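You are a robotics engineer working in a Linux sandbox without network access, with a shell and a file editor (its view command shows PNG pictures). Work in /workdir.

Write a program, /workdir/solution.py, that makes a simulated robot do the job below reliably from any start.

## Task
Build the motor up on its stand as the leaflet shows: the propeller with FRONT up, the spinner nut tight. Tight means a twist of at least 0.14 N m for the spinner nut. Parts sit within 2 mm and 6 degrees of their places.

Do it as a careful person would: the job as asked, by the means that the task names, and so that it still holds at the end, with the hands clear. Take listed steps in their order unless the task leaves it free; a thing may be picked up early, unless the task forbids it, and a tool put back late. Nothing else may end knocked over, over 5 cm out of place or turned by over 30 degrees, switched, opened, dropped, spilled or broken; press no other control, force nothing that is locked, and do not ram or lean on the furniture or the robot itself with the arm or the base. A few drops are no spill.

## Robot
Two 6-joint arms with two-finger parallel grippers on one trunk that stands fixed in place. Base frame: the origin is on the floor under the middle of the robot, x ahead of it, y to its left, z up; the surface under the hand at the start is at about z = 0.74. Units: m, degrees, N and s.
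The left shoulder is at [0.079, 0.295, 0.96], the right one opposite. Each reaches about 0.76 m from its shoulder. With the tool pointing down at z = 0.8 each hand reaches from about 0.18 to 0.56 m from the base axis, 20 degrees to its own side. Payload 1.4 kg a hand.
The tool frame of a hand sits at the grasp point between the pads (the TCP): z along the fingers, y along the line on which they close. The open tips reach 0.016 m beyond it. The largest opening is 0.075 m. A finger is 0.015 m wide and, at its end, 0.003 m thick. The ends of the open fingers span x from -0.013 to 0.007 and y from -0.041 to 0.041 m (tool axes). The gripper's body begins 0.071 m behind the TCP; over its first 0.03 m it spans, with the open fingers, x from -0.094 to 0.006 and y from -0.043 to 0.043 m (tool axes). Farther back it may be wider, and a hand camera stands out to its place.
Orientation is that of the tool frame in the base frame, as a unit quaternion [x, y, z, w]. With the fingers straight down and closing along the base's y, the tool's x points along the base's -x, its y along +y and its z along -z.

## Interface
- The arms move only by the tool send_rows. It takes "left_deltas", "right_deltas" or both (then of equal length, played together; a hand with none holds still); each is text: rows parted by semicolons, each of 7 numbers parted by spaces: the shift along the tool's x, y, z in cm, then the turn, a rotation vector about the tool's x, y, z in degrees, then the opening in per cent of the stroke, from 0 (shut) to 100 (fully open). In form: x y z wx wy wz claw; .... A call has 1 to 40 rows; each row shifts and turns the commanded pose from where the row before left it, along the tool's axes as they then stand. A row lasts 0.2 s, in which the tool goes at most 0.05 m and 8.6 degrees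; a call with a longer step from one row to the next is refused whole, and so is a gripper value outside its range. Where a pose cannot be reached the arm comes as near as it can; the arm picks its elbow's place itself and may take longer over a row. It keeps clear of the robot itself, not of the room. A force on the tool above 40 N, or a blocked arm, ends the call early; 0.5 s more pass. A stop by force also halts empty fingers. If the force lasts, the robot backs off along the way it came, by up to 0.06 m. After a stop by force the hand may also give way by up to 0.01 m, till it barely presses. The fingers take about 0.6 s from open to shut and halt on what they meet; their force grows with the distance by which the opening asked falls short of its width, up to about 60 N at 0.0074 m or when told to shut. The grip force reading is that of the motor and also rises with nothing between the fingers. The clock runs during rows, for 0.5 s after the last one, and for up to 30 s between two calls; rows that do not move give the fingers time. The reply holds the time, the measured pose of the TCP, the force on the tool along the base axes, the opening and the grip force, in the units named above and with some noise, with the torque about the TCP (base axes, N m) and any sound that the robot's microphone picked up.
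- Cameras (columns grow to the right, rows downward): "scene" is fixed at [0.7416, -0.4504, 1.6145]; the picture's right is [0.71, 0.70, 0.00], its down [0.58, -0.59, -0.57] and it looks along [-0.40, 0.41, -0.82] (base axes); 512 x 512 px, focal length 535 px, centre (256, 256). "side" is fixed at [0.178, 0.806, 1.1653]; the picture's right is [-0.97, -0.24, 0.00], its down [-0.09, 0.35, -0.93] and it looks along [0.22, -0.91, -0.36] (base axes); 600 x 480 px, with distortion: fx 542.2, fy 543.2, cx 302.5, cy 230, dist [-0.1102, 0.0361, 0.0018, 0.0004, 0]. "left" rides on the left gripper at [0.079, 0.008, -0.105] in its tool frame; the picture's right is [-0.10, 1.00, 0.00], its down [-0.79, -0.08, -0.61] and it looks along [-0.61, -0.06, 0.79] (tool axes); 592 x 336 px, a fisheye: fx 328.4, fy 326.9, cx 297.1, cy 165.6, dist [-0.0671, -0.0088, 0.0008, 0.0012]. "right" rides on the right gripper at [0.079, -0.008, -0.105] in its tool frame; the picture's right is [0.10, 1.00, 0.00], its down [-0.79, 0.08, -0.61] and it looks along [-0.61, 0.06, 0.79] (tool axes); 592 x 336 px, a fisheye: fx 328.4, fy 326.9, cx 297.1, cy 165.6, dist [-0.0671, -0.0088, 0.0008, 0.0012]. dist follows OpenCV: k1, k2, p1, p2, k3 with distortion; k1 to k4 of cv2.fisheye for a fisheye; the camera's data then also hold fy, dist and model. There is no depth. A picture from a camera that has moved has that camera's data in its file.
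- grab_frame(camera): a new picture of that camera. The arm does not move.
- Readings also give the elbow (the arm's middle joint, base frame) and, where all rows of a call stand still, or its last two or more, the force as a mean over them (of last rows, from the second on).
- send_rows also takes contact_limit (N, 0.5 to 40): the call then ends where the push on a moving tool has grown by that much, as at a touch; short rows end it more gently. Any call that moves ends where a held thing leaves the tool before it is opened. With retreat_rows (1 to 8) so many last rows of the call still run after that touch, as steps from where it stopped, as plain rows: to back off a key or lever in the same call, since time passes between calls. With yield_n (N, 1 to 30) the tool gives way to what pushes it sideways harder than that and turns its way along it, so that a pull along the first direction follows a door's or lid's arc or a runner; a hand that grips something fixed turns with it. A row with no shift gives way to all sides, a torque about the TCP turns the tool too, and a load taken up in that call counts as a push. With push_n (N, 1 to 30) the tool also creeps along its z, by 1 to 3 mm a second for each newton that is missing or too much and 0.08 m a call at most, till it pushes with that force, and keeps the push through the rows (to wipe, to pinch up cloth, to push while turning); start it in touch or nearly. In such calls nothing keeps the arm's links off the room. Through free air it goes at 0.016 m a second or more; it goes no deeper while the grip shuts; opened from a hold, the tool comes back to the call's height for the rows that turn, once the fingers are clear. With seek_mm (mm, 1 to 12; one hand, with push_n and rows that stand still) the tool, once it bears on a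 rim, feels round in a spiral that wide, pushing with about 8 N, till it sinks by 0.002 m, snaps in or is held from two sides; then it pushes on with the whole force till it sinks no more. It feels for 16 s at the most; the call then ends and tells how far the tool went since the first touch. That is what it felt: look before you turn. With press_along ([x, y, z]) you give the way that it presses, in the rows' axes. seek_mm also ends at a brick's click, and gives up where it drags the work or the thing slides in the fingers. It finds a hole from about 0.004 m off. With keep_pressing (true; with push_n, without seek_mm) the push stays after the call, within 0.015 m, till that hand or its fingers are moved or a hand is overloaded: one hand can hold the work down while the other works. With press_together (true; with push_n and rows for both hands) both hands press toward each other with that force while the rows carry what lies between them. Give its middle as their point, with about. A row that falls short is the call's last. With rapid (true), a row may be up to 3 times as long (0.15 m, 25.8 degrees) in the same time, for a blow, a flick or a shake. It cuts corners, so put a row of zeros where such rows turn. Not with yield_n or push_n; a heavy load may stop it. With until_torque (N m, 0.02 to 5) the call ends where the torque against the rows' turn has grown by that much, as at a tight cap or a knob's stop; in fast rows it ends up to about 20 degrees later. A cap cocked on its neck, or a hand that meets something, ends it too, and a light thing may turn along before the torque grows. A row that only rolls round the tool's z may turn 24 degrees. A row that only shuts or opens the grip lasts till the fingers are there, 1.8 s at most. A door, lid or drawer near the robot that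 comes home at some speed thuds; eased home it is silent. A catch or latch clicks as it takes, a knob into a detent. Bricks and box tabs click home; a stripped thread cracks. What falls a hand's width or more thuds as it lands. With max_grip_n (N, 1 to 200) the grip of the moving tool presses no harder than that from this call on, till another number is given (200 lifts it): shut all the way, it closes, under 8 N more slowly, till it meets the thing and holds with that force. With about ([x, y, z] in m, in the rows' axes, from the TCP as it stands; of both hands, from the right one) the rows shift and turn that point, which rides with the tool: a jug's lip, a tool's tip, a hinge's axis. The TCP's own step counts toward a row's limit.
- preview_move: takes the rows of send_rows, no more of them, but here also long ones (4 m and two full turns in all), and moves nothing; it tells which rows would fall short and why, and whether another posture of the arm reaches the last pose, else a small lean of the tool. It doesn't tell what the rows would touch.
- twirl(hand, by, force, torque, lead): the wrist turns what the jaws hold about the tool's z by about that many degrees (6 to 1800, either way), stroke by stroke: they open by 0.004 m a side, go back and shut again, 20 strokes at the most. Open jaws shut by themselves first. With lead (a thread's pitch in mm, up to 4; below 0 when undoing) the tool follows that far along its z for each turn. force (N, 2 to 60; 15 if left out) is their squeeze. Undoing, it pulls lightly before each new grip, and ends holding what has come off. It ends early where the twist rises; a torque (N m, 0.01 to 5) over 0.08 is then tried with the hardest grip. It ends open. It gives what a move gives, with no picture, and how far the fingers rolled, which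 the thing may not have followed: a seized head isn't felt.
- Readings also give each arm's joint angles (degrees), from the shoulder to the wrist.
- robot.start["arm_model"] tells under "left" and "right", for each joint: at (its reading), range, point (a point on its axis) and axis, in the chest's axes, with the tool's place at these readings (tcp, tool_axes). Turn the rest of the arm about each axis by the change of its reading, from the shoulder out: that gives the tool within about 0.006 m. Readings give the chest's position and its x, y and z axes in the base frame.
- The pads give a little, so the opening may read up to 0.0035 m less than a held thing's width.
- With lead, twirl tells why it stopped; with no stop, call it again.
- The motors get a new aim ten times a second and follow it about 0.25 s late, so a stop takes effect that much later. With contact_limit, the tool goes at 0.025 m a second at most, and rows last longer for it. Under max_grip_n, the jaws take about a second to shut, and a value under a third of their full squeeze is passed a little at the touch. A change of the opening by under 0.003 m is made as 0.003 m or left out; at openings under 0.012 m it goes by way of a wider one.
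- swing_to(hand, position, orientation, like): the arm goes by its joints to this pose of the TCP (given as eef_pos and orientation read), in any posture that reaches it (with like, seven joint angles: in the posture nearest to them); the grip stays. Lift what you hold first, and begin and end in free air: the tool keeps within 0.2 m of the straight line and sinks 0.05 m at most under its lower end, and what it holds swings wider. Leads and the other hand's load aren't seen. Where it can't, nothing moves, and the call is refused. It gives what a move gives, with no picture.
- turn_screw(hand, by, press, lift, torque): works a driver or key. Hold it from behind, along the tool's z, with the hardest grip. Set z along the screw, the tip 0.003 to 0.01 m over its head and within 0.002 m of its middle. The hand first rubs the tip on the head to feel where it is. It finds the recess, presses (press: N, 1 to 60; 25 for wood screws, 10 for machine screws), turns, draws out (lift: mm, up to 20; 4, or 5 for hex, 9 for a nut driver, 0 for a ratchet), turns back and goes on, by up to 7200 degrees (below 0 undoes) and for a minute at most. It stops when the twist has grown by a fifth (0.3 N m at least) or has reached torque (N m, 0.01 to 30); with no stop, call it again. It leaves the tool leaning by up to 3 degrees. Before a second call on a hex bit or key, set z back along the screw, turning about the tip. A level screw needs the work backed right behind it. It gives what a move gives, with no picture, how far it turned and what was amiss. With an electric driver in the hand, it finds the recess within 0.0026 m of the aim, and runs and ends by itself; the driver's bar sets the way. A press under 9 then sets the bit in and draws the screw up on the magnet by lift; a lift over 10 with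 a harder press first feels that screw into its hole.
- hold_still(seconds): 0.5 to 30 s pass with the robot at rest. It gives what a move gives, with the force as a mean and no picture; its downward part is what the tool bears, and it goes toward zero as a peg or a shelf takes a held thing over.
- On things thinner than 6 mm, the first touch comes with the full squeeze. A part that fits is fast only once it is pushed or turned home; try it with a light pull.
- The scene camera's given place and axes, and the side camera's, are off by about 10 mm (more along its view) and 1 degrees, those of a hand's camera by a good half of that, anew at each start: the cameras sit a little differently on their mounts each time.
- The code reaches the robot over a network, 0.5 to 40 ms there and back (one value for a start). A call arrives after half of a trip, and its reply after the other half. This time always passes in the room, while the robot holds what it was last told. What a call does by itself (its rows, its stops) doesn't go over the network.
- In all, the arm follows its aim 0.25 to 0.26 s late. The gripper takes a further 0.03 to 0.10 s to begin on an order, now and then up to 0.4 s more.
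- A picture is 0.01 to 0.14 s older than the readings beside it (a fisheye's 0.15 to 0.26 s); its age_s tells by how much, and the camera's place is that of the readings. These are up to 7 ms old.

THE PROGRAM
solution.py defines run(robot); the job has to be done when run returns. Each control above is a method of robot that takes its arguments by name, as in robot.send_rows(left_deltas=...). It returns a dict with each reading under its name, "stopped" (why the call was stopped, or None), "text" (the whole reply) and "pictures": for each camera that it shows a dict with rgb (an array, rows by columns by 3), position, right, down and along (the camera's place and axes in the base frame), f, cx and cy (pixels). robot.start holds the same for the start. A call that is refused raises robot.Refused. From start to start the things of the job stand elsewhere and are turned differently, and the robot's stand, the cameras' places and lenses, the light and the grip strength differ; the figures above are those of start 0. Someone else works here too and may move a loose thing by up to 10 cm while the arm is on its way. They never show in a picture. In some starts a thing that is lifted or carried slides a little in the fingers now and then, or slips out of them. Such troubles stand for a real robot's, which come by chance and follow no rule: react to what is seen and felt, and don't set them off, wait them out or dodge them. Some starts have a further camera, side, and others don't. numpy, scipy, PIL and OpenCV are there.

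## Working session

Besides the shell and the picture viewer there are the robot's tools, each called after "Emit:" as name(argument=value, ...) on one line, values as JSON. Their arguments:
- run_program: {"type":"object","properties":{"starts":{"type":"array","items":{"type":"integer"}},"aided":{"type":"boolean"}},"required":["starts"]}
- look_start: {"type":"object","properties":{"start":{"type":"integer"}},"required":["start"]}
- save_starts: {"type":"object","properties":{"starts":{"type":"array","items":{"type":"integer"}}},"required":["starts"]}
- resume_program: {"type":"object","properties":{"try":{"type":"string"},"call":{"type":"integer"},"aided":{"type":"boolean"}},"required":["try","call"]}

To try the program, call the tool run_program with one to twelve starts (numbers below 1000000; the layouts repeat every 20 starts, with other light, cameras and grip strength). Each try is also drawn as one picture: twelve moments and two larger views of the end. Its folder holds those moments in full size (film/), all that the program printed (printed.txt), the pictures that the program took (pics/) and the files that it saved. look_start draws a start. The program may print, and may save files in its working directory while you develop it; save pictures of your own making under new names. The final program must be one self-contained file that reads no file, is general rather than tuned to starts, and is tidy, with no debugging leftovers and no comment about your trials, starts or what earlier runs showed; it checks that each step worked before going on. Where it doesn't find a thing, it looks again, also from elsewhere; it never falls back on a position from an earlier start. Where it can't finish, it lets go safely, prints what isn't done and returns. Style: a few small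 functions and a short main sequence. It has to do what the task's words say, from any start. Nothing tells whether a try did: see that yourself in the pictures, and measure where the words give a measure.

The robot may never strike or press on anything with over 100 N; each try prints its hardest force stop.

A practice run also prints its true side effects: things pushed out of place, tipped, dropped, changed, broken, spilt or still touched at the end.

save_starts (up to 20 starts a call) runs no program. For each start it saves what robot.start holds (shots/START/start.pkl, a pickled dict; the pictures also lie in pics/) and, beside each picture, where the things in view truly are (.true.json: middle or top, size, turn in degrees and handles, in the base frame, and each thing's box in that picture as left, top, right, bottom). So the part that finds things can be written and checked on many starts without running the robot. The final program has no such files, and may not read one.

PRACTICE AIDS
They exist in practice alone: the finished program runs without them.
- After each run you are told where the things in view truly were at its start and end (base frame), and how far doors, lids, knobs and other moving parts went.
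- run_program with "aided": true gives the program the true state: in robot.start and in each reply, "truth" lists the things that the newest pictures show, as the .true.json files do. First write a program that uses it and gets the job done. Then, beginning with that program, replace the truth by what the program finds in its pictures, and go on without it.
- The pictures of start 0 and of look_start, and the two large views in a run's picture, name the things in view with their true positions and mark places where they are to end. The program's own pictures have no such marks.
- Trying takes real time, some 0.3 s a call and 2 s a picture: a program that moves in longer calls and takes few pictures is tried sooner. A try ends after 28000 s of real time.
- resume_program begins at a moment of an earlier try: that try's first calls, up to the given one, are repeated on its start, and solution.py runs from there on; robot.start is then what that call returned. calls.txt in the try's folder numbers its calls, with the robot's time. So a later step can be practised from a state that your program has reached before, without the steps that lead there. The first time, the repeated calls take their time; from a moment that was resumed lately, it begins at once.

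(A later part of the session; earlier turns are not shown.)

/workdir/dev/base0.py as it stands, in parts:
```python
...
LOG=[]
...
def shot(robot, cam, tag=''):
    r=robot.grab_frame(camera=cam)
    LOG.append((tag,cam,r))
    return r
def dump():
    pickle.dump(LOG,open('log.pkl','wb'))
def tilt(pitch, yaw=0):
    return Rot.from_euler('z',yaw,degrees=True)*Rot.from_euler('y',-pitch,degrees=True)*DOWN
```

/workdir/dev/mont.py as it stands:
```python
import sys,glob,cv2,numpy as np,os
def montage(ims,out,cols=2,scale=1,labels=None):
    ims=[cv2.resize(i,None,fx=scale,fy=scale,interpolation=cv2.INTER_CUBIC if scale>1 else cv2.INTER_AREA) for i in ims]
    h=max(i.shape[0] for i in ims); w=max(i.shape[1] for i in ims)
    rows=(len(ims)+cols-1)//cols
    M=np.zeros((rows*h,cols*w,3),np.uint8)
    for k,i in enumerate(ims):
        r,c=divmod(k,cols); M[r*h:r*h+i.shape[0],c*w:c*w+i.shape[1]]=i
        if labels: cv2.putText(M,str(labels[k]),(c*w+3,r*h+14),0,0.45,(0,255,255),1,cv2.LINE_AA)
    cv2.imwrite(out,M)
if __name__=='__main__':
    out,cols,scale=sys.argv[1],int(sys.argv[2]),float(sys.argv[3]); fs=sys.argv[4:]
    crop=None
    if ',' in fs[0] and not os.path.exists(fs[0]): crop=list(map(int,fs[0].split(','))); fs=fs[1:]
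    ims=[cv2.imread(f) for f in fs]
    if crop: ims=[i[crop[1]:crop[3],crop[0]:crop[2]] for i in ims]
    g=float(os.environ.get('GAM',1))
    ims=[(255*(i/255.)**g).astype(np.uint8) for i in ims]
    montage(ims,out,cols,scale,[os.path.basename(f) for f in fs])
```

View /workdir/view/a.png

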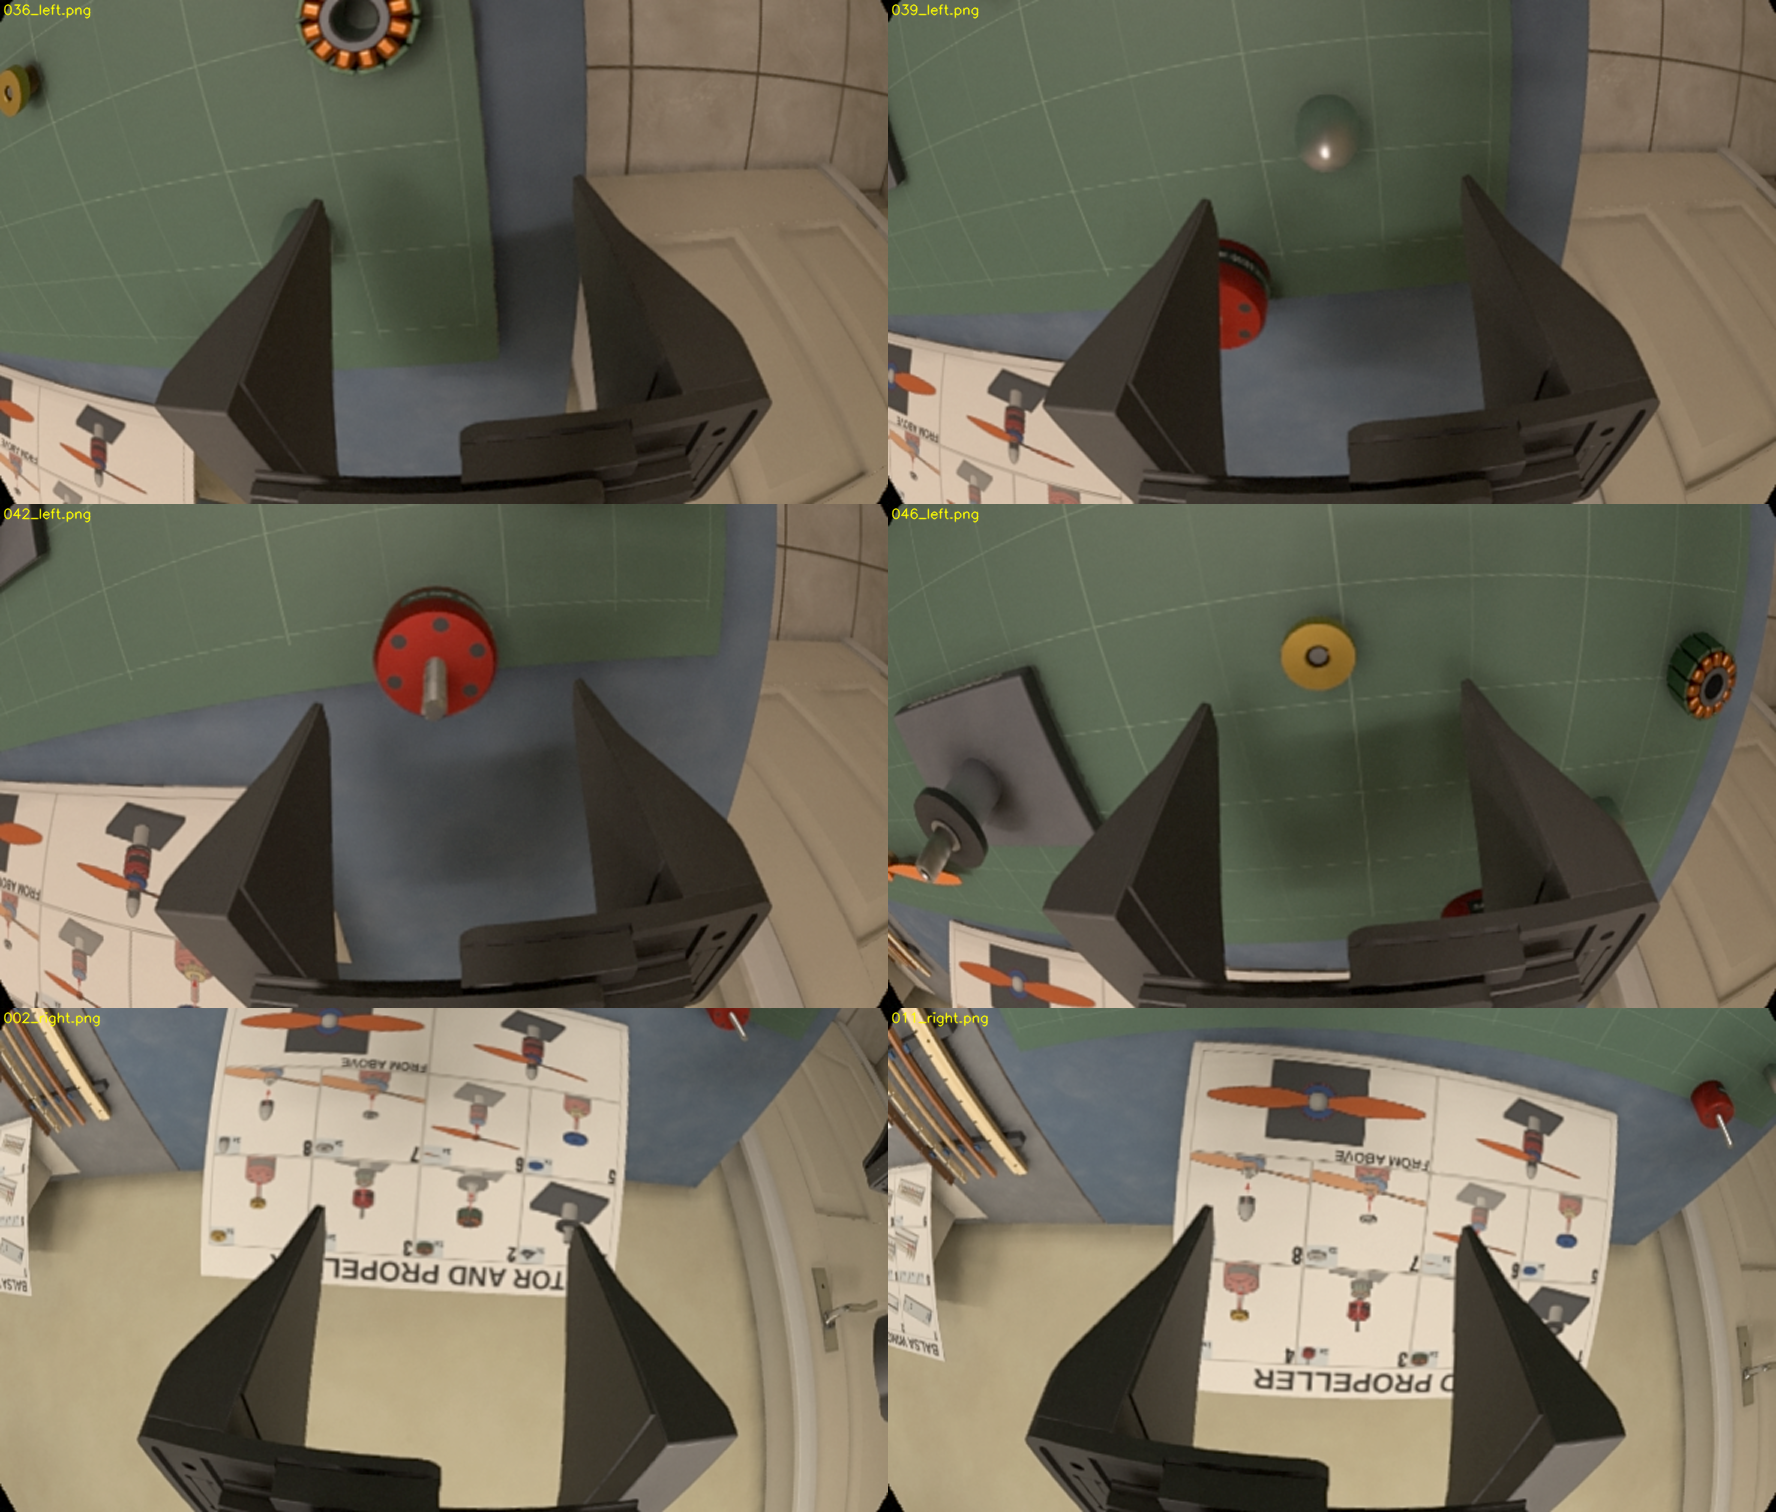

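```bash
cd /workdir; cat > dev/cam0.py <<'EOF'
import numpy as np, cv2, pickle, json, glob
from scipy.spatial.transform import Rotation as Rot
np.set_printoptions(precision=4, suppress=True, linewidth=160)
class View:
    def __init__(s,p):
        s.rgb=p['rgb']; s.p=np.array(p['position'],float)
        s.R=Rot.from_matrix(np.column_stack([p['right'],p['down'],p['along']])).as_matrix()
        s.f=np.array([p['f'],p.get('fy',p['f'])]); s.c=np.array([p['cx'],p['cy']]); s.model=p.get('model'); s.k=np.array(p.get('dist',np.zeros(5)))
    def project(s,P,R=None,p=None):
        R=s.R if R is None else R; p=s.p if p is None else p
        Q=(np.asarray(P)-p)@R
        if s.model=='fisheye':
            r=np.hypot(Q[...,0],Q[...,1])+1e-12; th=np.arctan2(r,Q[...,2]); t2=th*th
            d=th*(1+t2*(s.k[0]+t2*(s.k[1]+t2*(s.k[2]+t2*s.k[3]))))
            xy=Q[...,:2]*(d/r)[...,None]
        else:
            x,y=Q[...,0]/Q[...,2],Q[...,1]/Q[...,2]; r2=x*x+y*y; k=s.k
            g=1+r2*(k[0]+r2*(k[1]+r2*k[4]))
            xy=np.stack([x*g+2*k[2]*x*y+k[3]*(r2+2*x*x),y*g+k[2]*(r2+2*y*y)+2*k[3]*x*y],-1)
        return xy*s.f+s.c
def rectify(v,x0,x1,y0,y1,z,res):
    X,Y=np.meshgrid(np.arange(x0,x1,res),np.arange(y0,y1,res),indexing='ij')
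    uv=v.project(np.stack([X,Y,0*X+z],-1)).astype(np.float32)
    return cv2.remap(v.rgb,uv[...,0],uv[...,1],cv2.INTER_CUBIC)
def truth(i):
    th={}
    for f in glob.glob(f'/workdir/shots/{i%20}/pics/*.true.json'):
        for t in json.load(open(f))['things']: th[t['name']]=t
    return th
def start(i): return pickle.load(open(f'/workdir/shots/{i}/start.pkl','rb'))
EOF
cd dev; python3 -c "
from cam0 import *
from mont import montage
ims=[]
for i,c in [(0,'right'),(0,'left'),(11,'left'),(11,'right'),(15,'scene'),(6,'scene')]:
    b=truth(i)['drive hub']['centre']; bx,by=b[0]+0.03,b[1]-0.19
    im=rectify(View(start(i)['pictures'][c]),bx-0.22,bx+0.22,by-0.45,by+0.45,0.752,0.001)
    ims.append(np.clip((im[...,::-1]-30.)*2.2,0,255).astype(np.uint8))
montage(ims,'../view/a.png',2)
for i in range(20):
    s=start(i); p=s['pictures']
    o=[]
    for h in ('left','right'):
        R=Rot.from_quat(s[h+'_orientation']); v=View(p[h])
        o+=[R.inv().apply(v.p-s[h+'_eef_pos']).round(3), R.inv().apply(v.R[:,2]).round(2)]
    print(i,*o,v.f,v.c,v.k,p['left']['f'],p['scene']['f'],p['scene'].get('model'))
"
```

```text
0 [ 0.078  0.007 -0.104] [-0.61 -0.06  0.79] [ 0.08  -0.007 -0.105] [-0.61  0.06  0.79] [328.4 326.9] [297.1 165.6] [-0.0671 -0.0088  0.0008  0.0012] 328.4 534.8 None
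1 [ 0.078  0.008 -0.105] [-0.61 -0.06  0.79] [ 0.08  -0.008 -0.105] [-0.61  0.06  0.79] [328.4 326.9] [297.1 165.6] [-0.0671 -0.0088  0.0008  0.0012] 328.4 554.0 None
2 [ 0.08   0.009 -0.104] [-0.61 -0.06  0.79] [ 0.079 -0.008 -0.105] [-0.61  0.06  0.79] [328.4 326.9] [297.1 165.6] [-0.0671 -0.0088  0.0008  0.0012] 328.4 692.4 None
3 [ 0.08   0.008 -0.105] [-0.61 -0.06  0.79] [ 0.079 -0.008 -0.104] [-0.61  0.06  0.79] [328.4 326.9] [297.1 165.6] [-0.0671 -0.0088  0.0008  0.0012] 328.4 557.1 None
4 [ 0.079  0.009 -0.104] [-0.61 -0.06  0.79] [ 0.079 -0.008 -0.104] [-0.61  0.06  0.79] [328.4 326.9] [297.1 165.6] [-0.0671 -0.0088  0.0008  0.0012] 328.4 503.2 None
5 [ 0.079  0.007 -0.105] [-0.61 -0.06  0.79] [ 0.08  -0.007 -0.104] [-0.61  0.06  0.79] [328.4 326.9] [297.1 165.6] [-0.0671 -0.0088  0.0008  0.0012] 328.4 703.4 None
6 [ 0.08   0.007 -0.105] [-0.61 -0.06  0.79] [ 0.079 -0.007 -0.105] [-0.61  0.06  0.79] [328.4 326.9] [297.1 165.6] [-0.0671 -0.0088  0.0008  0.0012] 328.4 648.3 None
7 [ 0.079  0.007 -0.105] [-0.61 -0.06  0.79] [ 0.079 -0.007 -0.104] [-0.61  0.06  0.79] [328.4 326.9] [297.1 165.6] [-0.0671 -0.0088  0.0008  0.0012] 328.4 546.5 None
8 [ 0.08   0.008 -0.104] [-0.61 -0.06  0.79] [ 0.079 -0.008 -0.104] [-0.61  0.06  0.79] [328.4 326.9] [297.1 165.6] [-0.0671 -0.0088  0.0008  0.0012] 328.4 533.5 None
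9 [ 0.079  0.006 -0.104] [-0.61 -0.06  0.79] [ 0.079 -0.007 -0.105] [-0.61  0.06  0.79] [328.4 326.9] [297.1 165.6] [-0.0671 -0.0088  0.0008  0.0012] 328.4 653.4 None
10 [ 0.08   0.008 -0.105] [-0.61 -0.06  0.79] [ 0.079 -0.008 -0.105] [-0.61  0.06  0.79] [328.4 326.9] [297.1 165.6] [-0.0671 -0.0088  0.0008  0.0012] 328.4 525.3 None
11 [ 0.078  0.008 -0.105] [-0.61 -0.06  0.79] [ 0.08  -0.008 -0.104] [-0.61  0.06  0.79] [328.4 326.9] [297.1 165.6] [-0.0671 -0.0088  0.0008  0.0012] 328.4 600.5 None
12 [ 0.078  0.007 -0.105] [-0.61 -0.06  0.79] [ 0.08  -0.007 -0.104] [-0.61  0.06  0.79] [328.4 326.9] [297.1 165.6] [-0.0671 -0.0088  0.0008  0.0012] 328.4 530.9 None
13 [ 0.079  0.007 -0.104] [-0.61 -0.06  0.79] [ 0.08  -0.007 -0.104] [-0.61  0.06  0.79] [328.4 326.9] [297.1 165.6] [-0.0671 -0.0088  0.0008  0.0012] 328.4 523.5 None
14 [ 0.079  0.008 -0.104] [-0.61 -0.06  0.79] [ 0.08  -0.008 -0.105] [-0.61  0.06  0.79] [328.4 326.9] [297.1 165.6] [-0.0671 -0.0088  0.0008  0.0012] 328.4 523.1 None
15 [ 0.079  0.007 -0.104] [-0.61 -0.06  0.79] [ 0.079 -0.007 -0.105] [-0.61  0.06  0.79] [328.4 326.9] [297.1 165.6] [-0.0671 -0.0088  0.0008  0.0012] 328.4 604.8 None
16 [ 0.08   0.008 -0.105] [-0.61 -0.06  0.79] [ 0.079 -0.008 -0.105] [-0.61  0.06  0.79] [328.4 326.9] [297.1 165.6] [-0.0671 -0.0088  0.0008  0.0012] 328.4 703.4 None
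17 [ 0.078  0.008 -0.105] [-0.61 -0.06  0.79] [ 0.08  -0.008 -0.105] [-0.61  0.06  0.79] [328.4 326.9] [297.1 165.6] [-0.0671 -0.0088  0.0008  0.0012] 328.4 549.1 None
18 [ 0.08   0.007 -0.104] [-0.61 -0.06  0.79] [ 0.079 -0.007 -0.105] [-0.61  0.06  0.79] [328.4 326.9] [297.1 165.6] [-0.0671 -0.0088  0.0008  0.0012] 328.4 455.8 None
19 [ 0.078  0.008 -0.105] [-0.61 -0.06  0.79] [ 0.08  -0.007 -0.104] [-0.61  0.06  0.79] [328.4 326.9] [297.1 165.6] [-0.0671 -0.0088  0.0008  0.0012] 328.4 470.7 None
```

View /workdir/view/a.png

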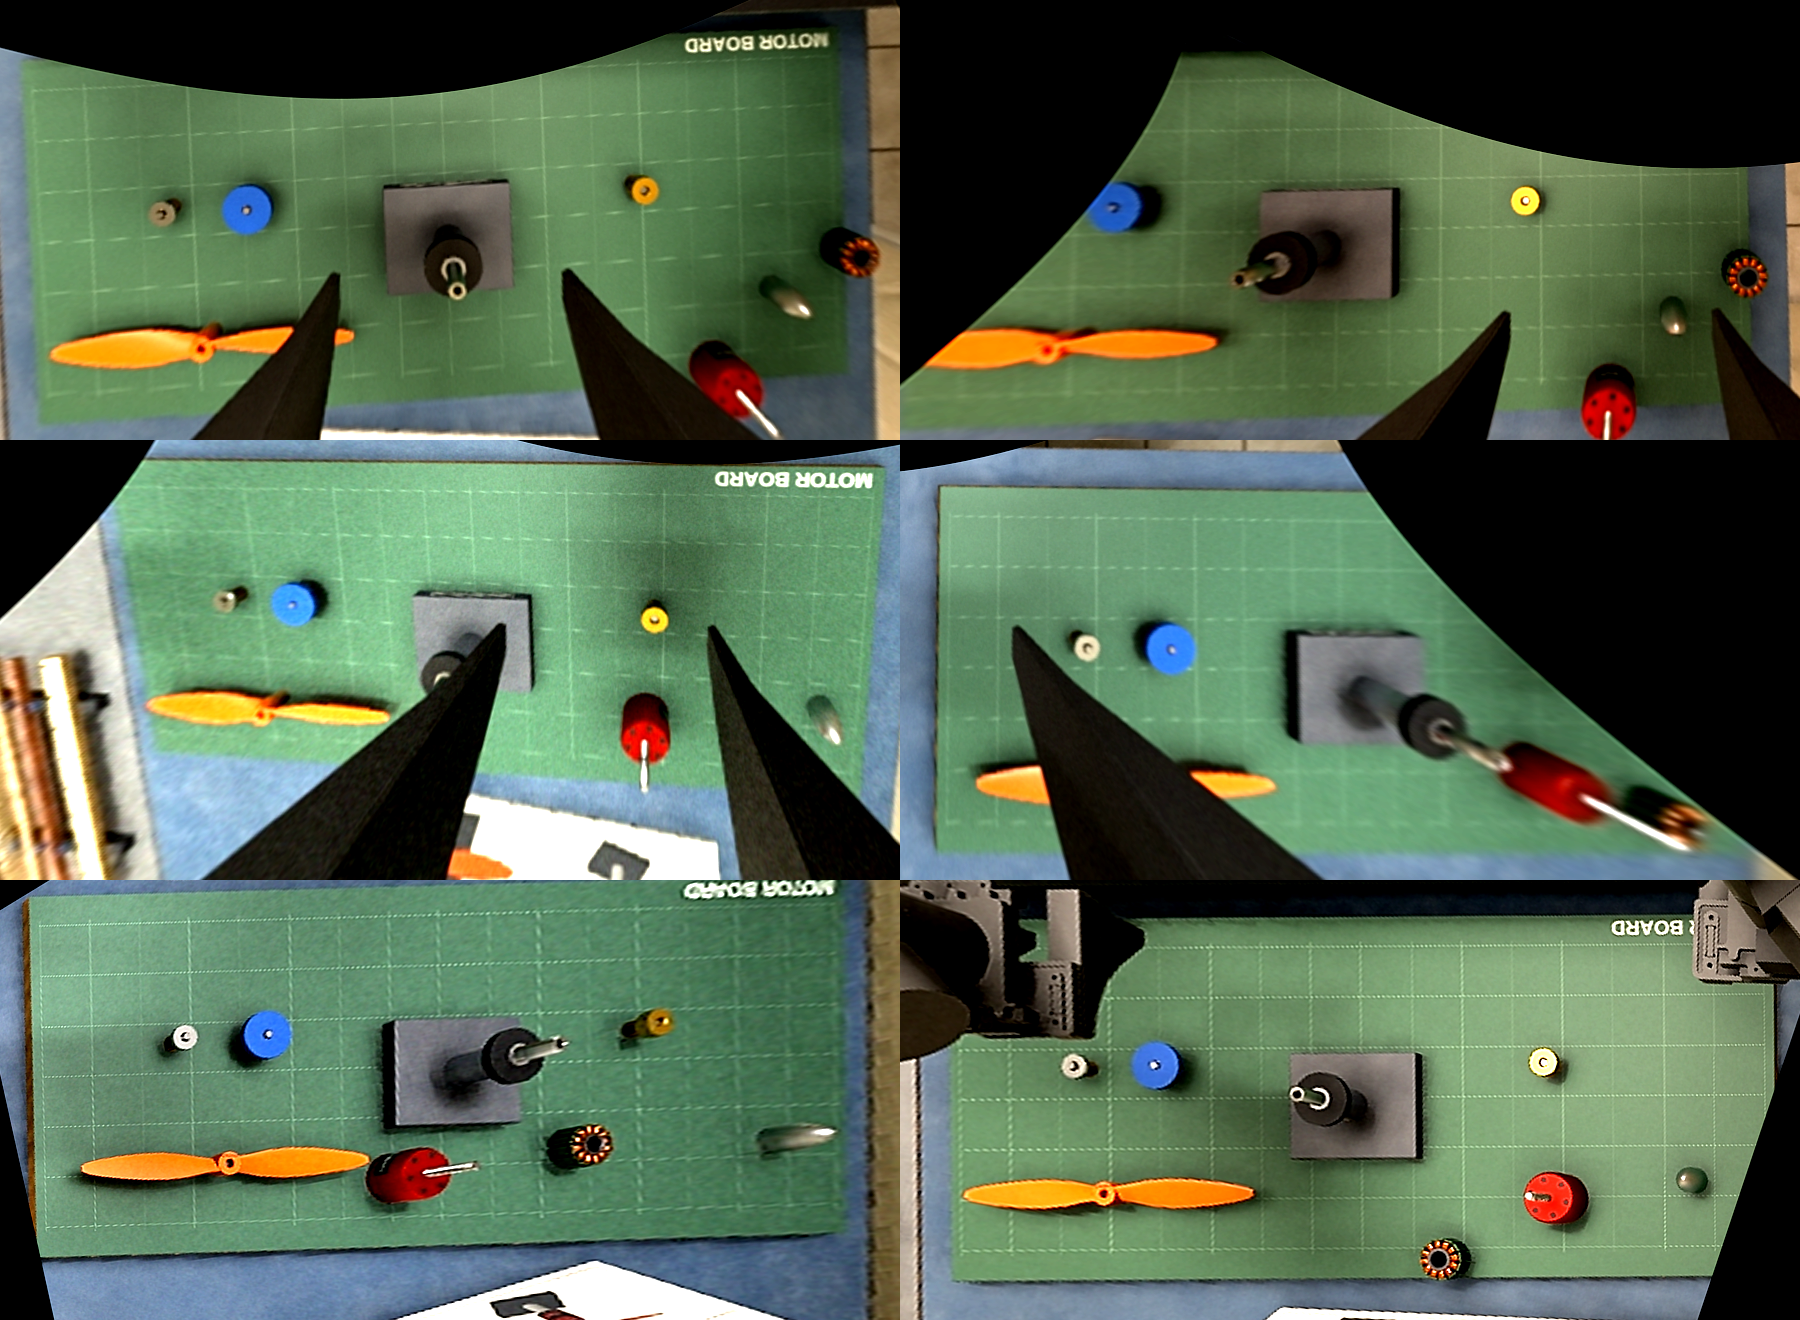

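```bash
cd /workdir/dev; cat > kin0.py <<'EOF'
class Kin:
    def __init__(s, m, chest):
        use=[i for i in range(7) if np.linalg.norm(m['axis'][i])>0.5]
        s.use=use
        s.q0=np.radians(m['at'])[use]; s.lim=np.radians(m['range'])[use]
        s.pt=np.array(m['point'])[use]+chest; s.ax=np.array(m['axis'])[use]; s.ax/=np.linalg.norm(s.ax,axis=1)[:,None]
        s.p0=np.array(m['tcp'])+chest; s.R0=Rot.from_matrix(np.array(m['tool_axes']).T).as_matrix()
    def fk(s,q):
        R,t=np.eye(3),np.zeros(3); A=[];P=[]
        for T,a,c in zip(Rot.from_rotvec(s.ax*(q-s.q0)[:,None]).as_matrix(),s.ax,s.pt):
            A.append(R@a); P.append(R@c+t)
            t=t+R@(c-T@c); R=R@T
        p=R@s.p0+t; A=np.array(A)
        s.P=np.array(P)
        return p,R@s.R0,np.vstack([np.cross(A,p-s.P).T,A.T])
    def ik(s,p,R,q):
        q=q.copy()
        for _ in range(60):
            p1,R1,J=s.fk(q)
            e=np.r_[p-p1,Rot.from_matrix(R@R1.T).as_rotvec()*0.2]; J=J*np.r_[1,1,1,.2,.2,.2][:,None]
            if np.abs(e).max()<1e-6: break
            d=np.linalg.solve(J.T@J+1e-5*np.eye(6),J.T@e)
            q=np.clip(q+d*min(1,0.3/np.abs(d).max()),*s.lim.T)
        return q,np.linalg.norm(e)
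EOF
cat >> cam0.py <<'EOF'
exec(open('/workdir/dev/kin0.py').read())
def rays(s,uv):
    xy=(np.asarray(uv,float)-s.c)/s.f
    if s.model=='fisheye':
        d=np.hypot(xy[...,0],xy[...,1])+1e-12; th=d.copy()
        for _ in range(8):
            t2=th*th; th=d/(1+t2*(s.k[0]+t2*(s.k[1]+t2*(s.k[2]+t2*s.k[3]))))
        return np.concatenate([xy*(np.sin(th)/d)[...,None],np.cos(th)[...,None]],-1)
    xy=cv2.undistortPoints(xy.reshape(-1,1,2),np.eye(3),s.k).reshape(xy.shape)
    r=np.concatenate([xy,np.ones(xy.shape[:-1]+(1,))],-1)
    return r/np.linalg.norm(r,axis=-1,keepdims=True)
View.rays=rays
EOF
python3 -c "
from cam0 import *
from mont import montage
s=start(0)
K=Kin(s['arm_model']['left'],np.array(s['chest position']))
D=Rot.from_quat([0,1,0,0])
for pitch in (0,10,20,30):
  for z in (0.78,0.84,0.88,0.92,0.96,1.0):
    o=[]
    for yaw in (0,45,90,110):
        ok=[]
        for r in np.arange(0.1,0.75,0.01):
            R=(Rot.from_euler('z',yaw,degrees=True)*Rot.from_euler('y',-pitch,degrees=True)*D).as_matrix()
            q,e=K.ik(np.array([0.06+r,0.3,z]),R,K.q0)
            if e<1e-4: ok.append(r)
        o.append('%.2f-%.2f'%(ok[0],ok[-1]) if ok else '-')
    print(pitch,z,o)
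ims=[start(i)['pictures']['left']['rgb'][...,::-1] for i in range(20)]
montage(ims,'../view/a.png',4,0.8,list(range(20)))
"
```

```text
0 0.78 ['0.10-0.48', '0.10-0.50', '0.10-0.53', '0.10-0.54']
0 0.84 ['0.10-0.47', '0.10-0.48', '0.10-0.51', '0.10-0.53']
0 0.88 ['0.10-0.46', '0.10-0.47', '0.10-0.50', '0.10-0.52']
0 0.92 ['0.10-0.44', '0.10-0.45', '0.10-0.48', '0.10-0.49']
0 0.96 ['0.10-0.40', '0.10-0.41', '0.10-0.44', '0.10-0.46']
0 1.0 ['0.10-0.35', '0.11-0.36', '0.13-0.39', '0.15-0.41']
10 0.78 ['0.10-0.53', '0.10-0.53', '0.10-0.53', '0.10-0.53']
10 0.84 ['0.10-0.51', '0.10-0.52', '0.10-0.52', '0.10-0.51']
10 0.88 ['0.10-0.50', '0.10-0.50', '0.10-0.50', '0.10-0.50']
10 0.92 ['0.10-0.49', '0.10-0.49', '0.10-0.48', '0.10-0.47']
10 0.96 ['0.10-0.46', '0.10-0.46', '0.10-0.44', '0.11-0.43']
10 1.0 ['0.10-0.43', '0.10-0.42', '0.14-0.39', '0.18-0.36']
20 0.78 ['0.13-0.57', '0.11-0.56', '0.10-0.53', '0.13-0.51']
20 0.84 ['0.10-0.56', '0.10-0.55', '0.10-0.51', '0.13-0.49']
20 0.88 ['0.10-0.55', '0.10-0.53', '0.10-0.50', '0.13-0.47']
20 0.92 ['0.10-0.53', '0.10-0.52', '0.10-0.47', '0.13-0.44']
20 0.96 ['0.10-0.51', '0.10-0.50', '0.11-0.44', '0.13-0.39']
20 1.0 ['0.10-0.49', '0.10-0.47', '0.17-0.38', '-']
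30 0.78 ['0.18-0.61', '0.13-0.59', '0.10-0.52', '-']
30 0.84 ['0.10-0.60', '0.10-0.58', '0.10-0.51', '-']
30 0.88 ['0.10-0.59', '0.10-0.56', '0.10-0.49', '-']
30 0.92 ['0.10-0.58', '0.10-0.55', '0.10-0.47', '-']
30 0.96 ['0.10-0.56', '0.10-0.53', '0.13-0.43', '-']
30 1.0 ['0.10-0.54', '0.10-0.51', '0.21-0.35', '-']
```

View /workdir/view/a.png

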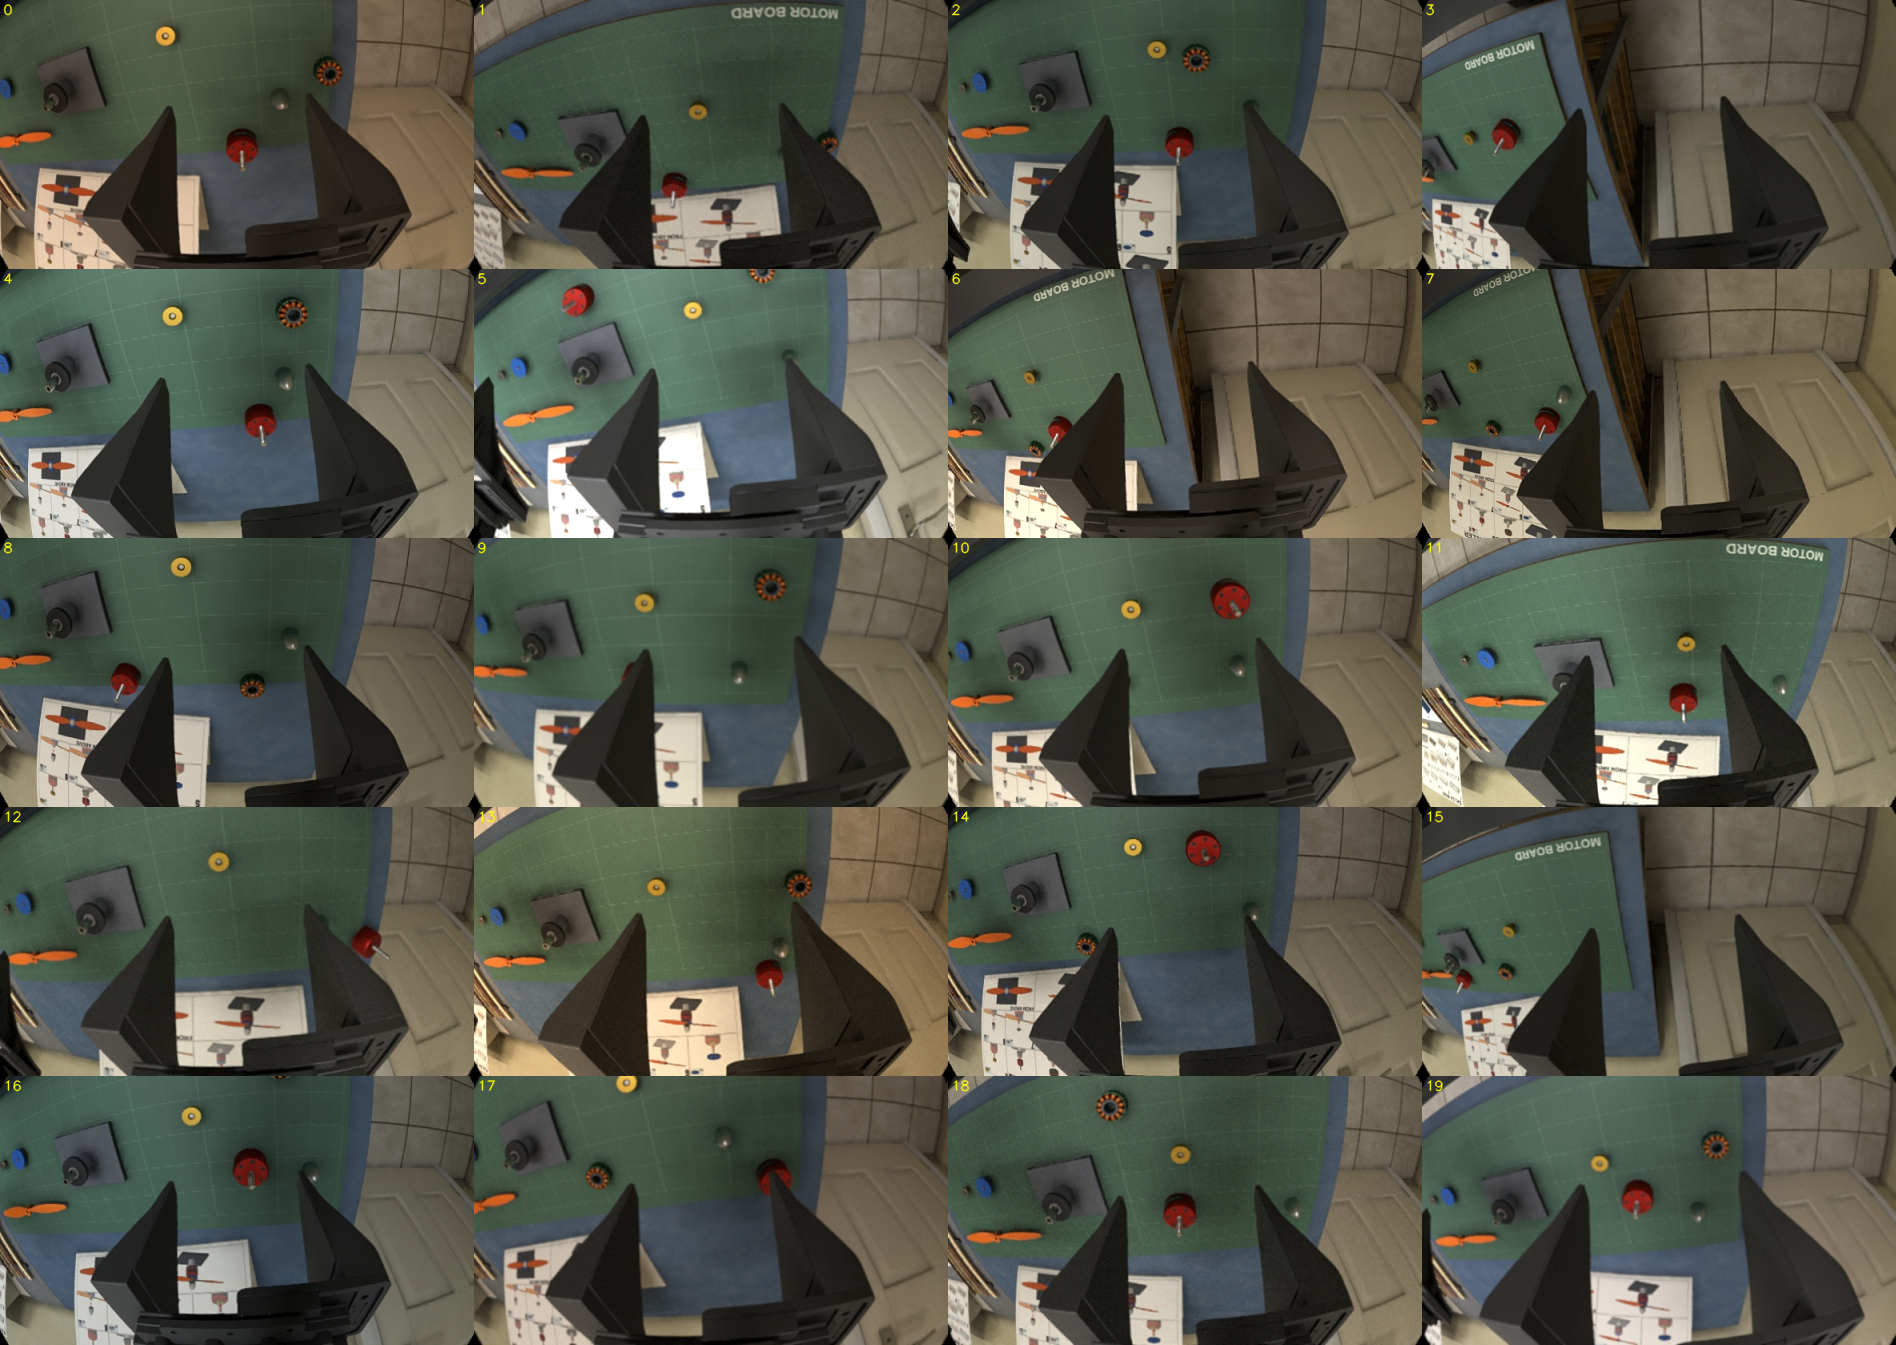

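```bash
cd /workdir; cat dev/base0.py dev/kin0.py > dev/base1.py; cat >> dev/base1.py <<'EOF'
class Arm1(Arm):
    def __init__(s,robot,side):
        super().__init__(robot,side)
        s.K=Kin(robot.start['arm_model'][side],np.array(robot.start['chest position']))
        s.sh=s.K.pt[0]
    def az(s,p): return np.degrees(np.arctan2(p[1]-s.sh[1],p[0]-s.sh[0]))
    def ok(s,p,R): return s.K.ik(np.array(p),R.as_matrix(),s.K.q0)[1]<1e-4
    def go(s,p,R=None,tag='',**kw):
        R=s.cR if R is None else R
        if not s.ok(p,R): print('skip',p); return
        r=super().go(p,R,**kw)
        LOG.append((tag,'move',dict(r,side=s.side,cp=s.cp,cR=s.cR.as_matrix())))
        return r
    def view(s,p,pitch,dyaw,tag=''):
        if s.go(p,tilt(pitch,s.az(p)+dyaw)): shot(s.robot,s.side,tag)
def where(r,name): return np.array([t for t in r['truth'] if t['name']==name][0]['centre'])
EOF
cat dev/base1.py > solution.py; cat >> solution.py <<'EOF'
def run(robot):
    L,R=Arm1(robot,'left'),Arm1(robot,'right')
    S=where(robot.start,'motor stand')
    def at(p,z,back=0,A=None,dy=0):
        a=np.radians(A.az(p)+dy) if A else 0
        return np.array([p[0]-back*np.cos(a),p[1]-back*np.sin(a),z])
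    R.view(at(S,0.92),10,0,'stand')
    R.view(at(S,0.86),-15,0,'stand')
    R.view(at(S,0.86),15,-60,'stand')
    R.view(at(S,0.86),15,50,'stand')
    R.view(at(S,0.83),20,0,'stand')
    R.view(at(S,0.83),42,0,'stand')
    R.view(at(S,0.88),20,0,'stand')
    p=at(S,0.88); a=np.radians(R.az(p))
    for d in ([np.cos(a),np.sin(a),0],[-np.sin(a),np.cos(a),0],[0,0,1]):
        for k in [2,4,6,8,10,8,6,4,2,0,-2,-4,-6,-8,0]:
            R.go(p+np.array(d)*k/1000,tag='fr',still=0)
            if k in (10,-8): shot(robot,'right','fr')
    for n in ('large propeller','spinner backplate','propeller washer'):
        P=where(robot.start,n)
        R.go(at(P,0.88),tilt(10,0))
        R.view(at(P,0.81),-15,0,n)
        R.view(at(P,0.80),10,-50,n)
        R.view(at(P,0.80),10,50,n)
        R.view(at(P,0.80),40,0,n)
        R.go(at(P,0.88),tilt(10,0))
    R.go([0.45,-0.2,0.93],tilt(25,0))
    for y,z,x in ((-0.2,0.93,0.57),(-0.06,0.93,0.53),(-0.08,0.86,0.54),(-0.2,0.85,0.55)):
        R.go([x,y,z],tilt(25,0)); shot(robot,'right','leaf')
    R.go([0.3,-0.3,0.95],tilt(10,0))
    L.view(at(S,0.92),20,0,'stand')
    L.view(at(S,0.83),40,0,'stand')
    L.view(at(S,0.92),20,30,'stand')
    for n,z in (('drive hub',0.80),('wound stator',0.80),('spinner nut',0.81),('motor bell',0.83)):
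        P=where(robot.start,n)
        L.view(at(P,0.89),15,0,n); P=where(LOG[-1][2],n)
        L.view(at(P,z+0.01),-15 if n!='motor bell' else 5,0,n)
        L.view(at(P,z),15,-50,n)
        L.view(at(P,z),15,50,n)
        L.view(at(P,0.80),40,0,n)
        L.go(at(P,0.89),tilt(15,0))
    dump()
EOF
```

```text
(no output)
```

Emit:
run_program(starts=[4], aided=true)

```text
start 4: the program ran to its end; ended at 171 s after 153 calls; force stops 0; side effects: none; picture: runs/004_start4/film.png
truly, at the start (base frame, m): wound stator middle [0.342, 0.325, 0.763], turned -179.0 degrees; motor bell middle [0.52, 0.276, 0.785], turned 153.0 degrees; drive hub middle [0.328, 0.175, 0.768], turned -90.0 degrees; spinner backplate middle [0.328, -0.205, 0.766], turned -90.0 degrees; large propeller middle [0.453, -0.25, 0.769], turned -90.0 degrees; propeller washer middle [0.328, -0.285, 0.766], turned -90.0 degrees; spinner nut middle [0.443, 0.315, 0.77], turned -90.0 degrees; motor stand middle [0.368, -0.015, 0.794], turned -90.0 degrees; motor board middle [0.358, -0.015, 0.755], turned -90.0 degrees; motor leaflet middle [0.674, -0.117, 0.873], turned -87.0 degrees
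truly, at the end (base frame, m): wound stator middle [0.342, 0.325, 0.763], turned -179.0 degrees; motor bell middle [0.52, 0.276, 0.785], turned 153.0 degrees; drive hub middle [0.328, 0.175, 0.768], turned -90.0 degrees; spinner backplate middle [0.328, -0.205, 0.766], turned -90.0 degrees; large propeller middle [0.452, -0.25, 0.769], turned -106.0 degrees; propeller washer middle [0.328, -0.285, 0.766], turned -90.0 degrees; spinner nut middle [0.443, 0.315, 0.77], turned -90.0 degrees; motor stand middle [0.368, -0.015, 0.794], turned -90.0 degrees; motor board middle [0.358, -0.015, 0.755], turned -90.0 degrees; trailing edge strip middle [0.58, -0.528, 0.755], turned 6.0 degrees; motor leaflet middle [0.674, -0.117, 0.873], turned -87.0 degrees; top spar middle [0.583, -0.58, 0.756], turned 0.0 degrees
0.14 -0.66 -0.29] F [-3.2, 1.7, -0.2] None []
left t 119.0 cmd [0.328 0.175 0.8  ] err mm [ 0.   0.5 -1.3] deg [0.9  0.7  0.03] F [3.0, -1.9, -1.4] None []
left t 122.9 cmd [0.328 0.175 0.8  ] err mm [-0.9 -1.3  0.3] deg [-0.53  0.08 -0.82] F [-2.0, 1.5, 0.1] None []
left t 125.5 cmd [0.328 0.175 0.8  ] err mm [ 0.9  0.1 -0.4] deg [0.37 0.41 0.3 ] F [2.1, -1.2, -1.5] None []
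left t 127.6 cmd [0.328 0.175 0.89 ] err mm [-1.7 -1.   0.2] deg [-0.41  0.07 -0.4 ] F [-3.1, 0.9, -1.8] None []
left t 129.7 cmd [0.342 0.325 0.89 ] err mm [-2.3  1.4  0.3] deg [0.57 0.42 0.12] F [-2.5, -1.3, -0.3] None []
left t 131.7 cmd [0.342 0.325 0.81 ] err mm [0.6 0.8 1.2] deg [ 0.33 -0.38 -0.  ] F [-5.3, -0.2, 0.4] None []
left t 134.4 cmd [0.342 0.325 0.8  ] err mm [ 0.2  0.4 -1.5] deg [0.36 0.94 0.14] F [3.5, 1.2, -1.3] None []
left t 138.3 cmd [0.342 0.325 0.8  ] err mm [ 0.2 -0.9  1.2] deg [-0.43 -0.34 -0.64] F [-2.0, 0.0, 0.5] None []
left t 140.9 cmd [0.342 0.325 0.8  ] err mm [ 0.6  0.2 -1.7] deg [0.33 0.71 0.33] F [2.8, -1.0, -0.9] None []
left t 142.6 cmd [0.342 0.325 0.89 ] err mm [-0.8  0.4 -0.1] deg [ 0.45 -0.29  0.06] F [-1.7, -1.6, -0.8] None []
left t 144.4 cmd [0.443 0.315 0.89 ] err mm [-2.7  0.1  3. ] deg [-0.35 -0.29 -0.43] F [-2.9, -0.2, -0.6] None []
left t 146.3 cmd [0.443 0.315 0.82 ] err mm [0.3 0.6 4.1] deg [-0.27 -0.87  0.01] F [-5.9, 0.7, 0.3] None []
left t 149.0 cmd [0.443 0.315 0.81 ] err mm [-0.7 -0.7 -3.9] deg [ 0.68  1.01 -0.03] F [3.4, -0.7, -1.0] None []
left t 153.0 cmd [0.443 0.315 0.81 ] err mm [-1.5 -1.8 -0.8] deg [-0.32 -0.09 -0.63] F [-2.1, 0.8, 0.1] None []
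left t 155.5 cmd [0.443 0.315 0.8  ] err mm [-0.7 -0.4 -3.9] deg [0.28 0.85 0.32] F [1.7, 0.0, -1.9] None []
left t 157.2 cmd [0.443 0.315 0.89 ] err mm [-1.7  0.5  1.8] deg [ 0.23 -0.17  0.03] F [-4.6, -0.8, -0.8] None []
left t 158.8 cmd [0.52  0.276 0.89 ] err mm [-2.   1.4  3.7] deg [-0.13 -0.53 -0.49] F [-5.5, -0.2, -1.7] None []
left t 160.1 cmd [0.52  0.276 0.84 ] err mm [-0.6  0.9  5.3] deg [-0.2  -0.62 -0.57] F [-4.4, 1.7, -0.9] None []
left t 162.6 cmd [0.52  0.276 0.83 ] err mm [-1.1  0.1 -5.5] deg [0.41 0.81 0.18] F [5.5, -0.2, -0.7] None []
left t 166.6 cmd [0.52  0.276 0.83 ] err mm [-0.8 -1.6  1.1] deg [-0.03 -0.02 -0.65] F [-5.0, 1.1, -1.1] None []
left t 169.1 cmd [0.52  0.276 0.8  ] err mm [-1.9 -1.2 -6. ] deg [0.37 1.2  0.07] F [4.4, 0.1, -2.0] None []
left t 170.9 cmd [0.52  0.276 0.89 ] err mm [-0.8 -2.   0.9] deg [-0.02 -0.29 -0.7 ] F [-5.4, 0.6, -1.0] None []
```

```bash
cd /workdir; ls runs/004_start4/pics/*.png | tr '\n' ' ' | sed 's#runs/004_start4/pics/##g'; cd dev; python3 -c "
from cam0 import *
from mont import montage
L=pickle.load(open('../runs/004_start4/log.pkl','rb'))
def g(i): return (255*(i/255.)**0.75).astype(np.uint8)
ims=[g(r['pictures'][c]['rgb'][::-1,::-1,::-1]) for t,c,r in L if c!='move' and t=='leaf']
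montage(ims,'../view/b.png',2,1.5)
ims=[g(r['pictures'][c]['rgb'][0:200,197:397,::-1][::-1,::-1]) for t,c,r in L if c!='move' and t not in('leaf','fr')]
print(len(ims))
montage([ims[i] for i in (1,4,5,7,8,10,11,14,15,18,23,26,28,29,31,33,34,36,38,41)],'../view/a.png',5,2)
"
```

```text
000_left.png 000_right.png 000_scene.png 000_side.png 002_right.png 005_right.png 007_right.png 010_right.png 012_right.png 014_right.png 021_right.png 032_right.png 040_right.png 051_right.png 059_right.png 070_right.png 075_right.png 078_right.png 080_right.png 083_right.png 088_right.png 090_right.png 093_right.png 095_right.png 100_right.png 102_right.png 105_right.png 107_right.png 112_right.png 114_right.png 117_right.png 119_right.png 123_left.png 125_left.png 127_left.png 130_left.png 132_left.png 134_left.png 137_left.png 139_left.png 143_left.png 145_left.png 147_left.png 150_left.png 152_left.png 155_left.png 158_left.png 160_left.png 162_left.png 165_left.png 168_left.png 170_left.png 172_left.png 175_left.png 177_left.png 41Traceback (most recent call last):
  File "<string>", line 10, in <module>
    montage([ims[i] for i in (1,4,5,7,8,10,11,14,15,18,23,26,28,29,31,33,34,36,38,41)],'../view/a.png',5,2)
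             ~~~^^^
IndexError: list index out of range
```

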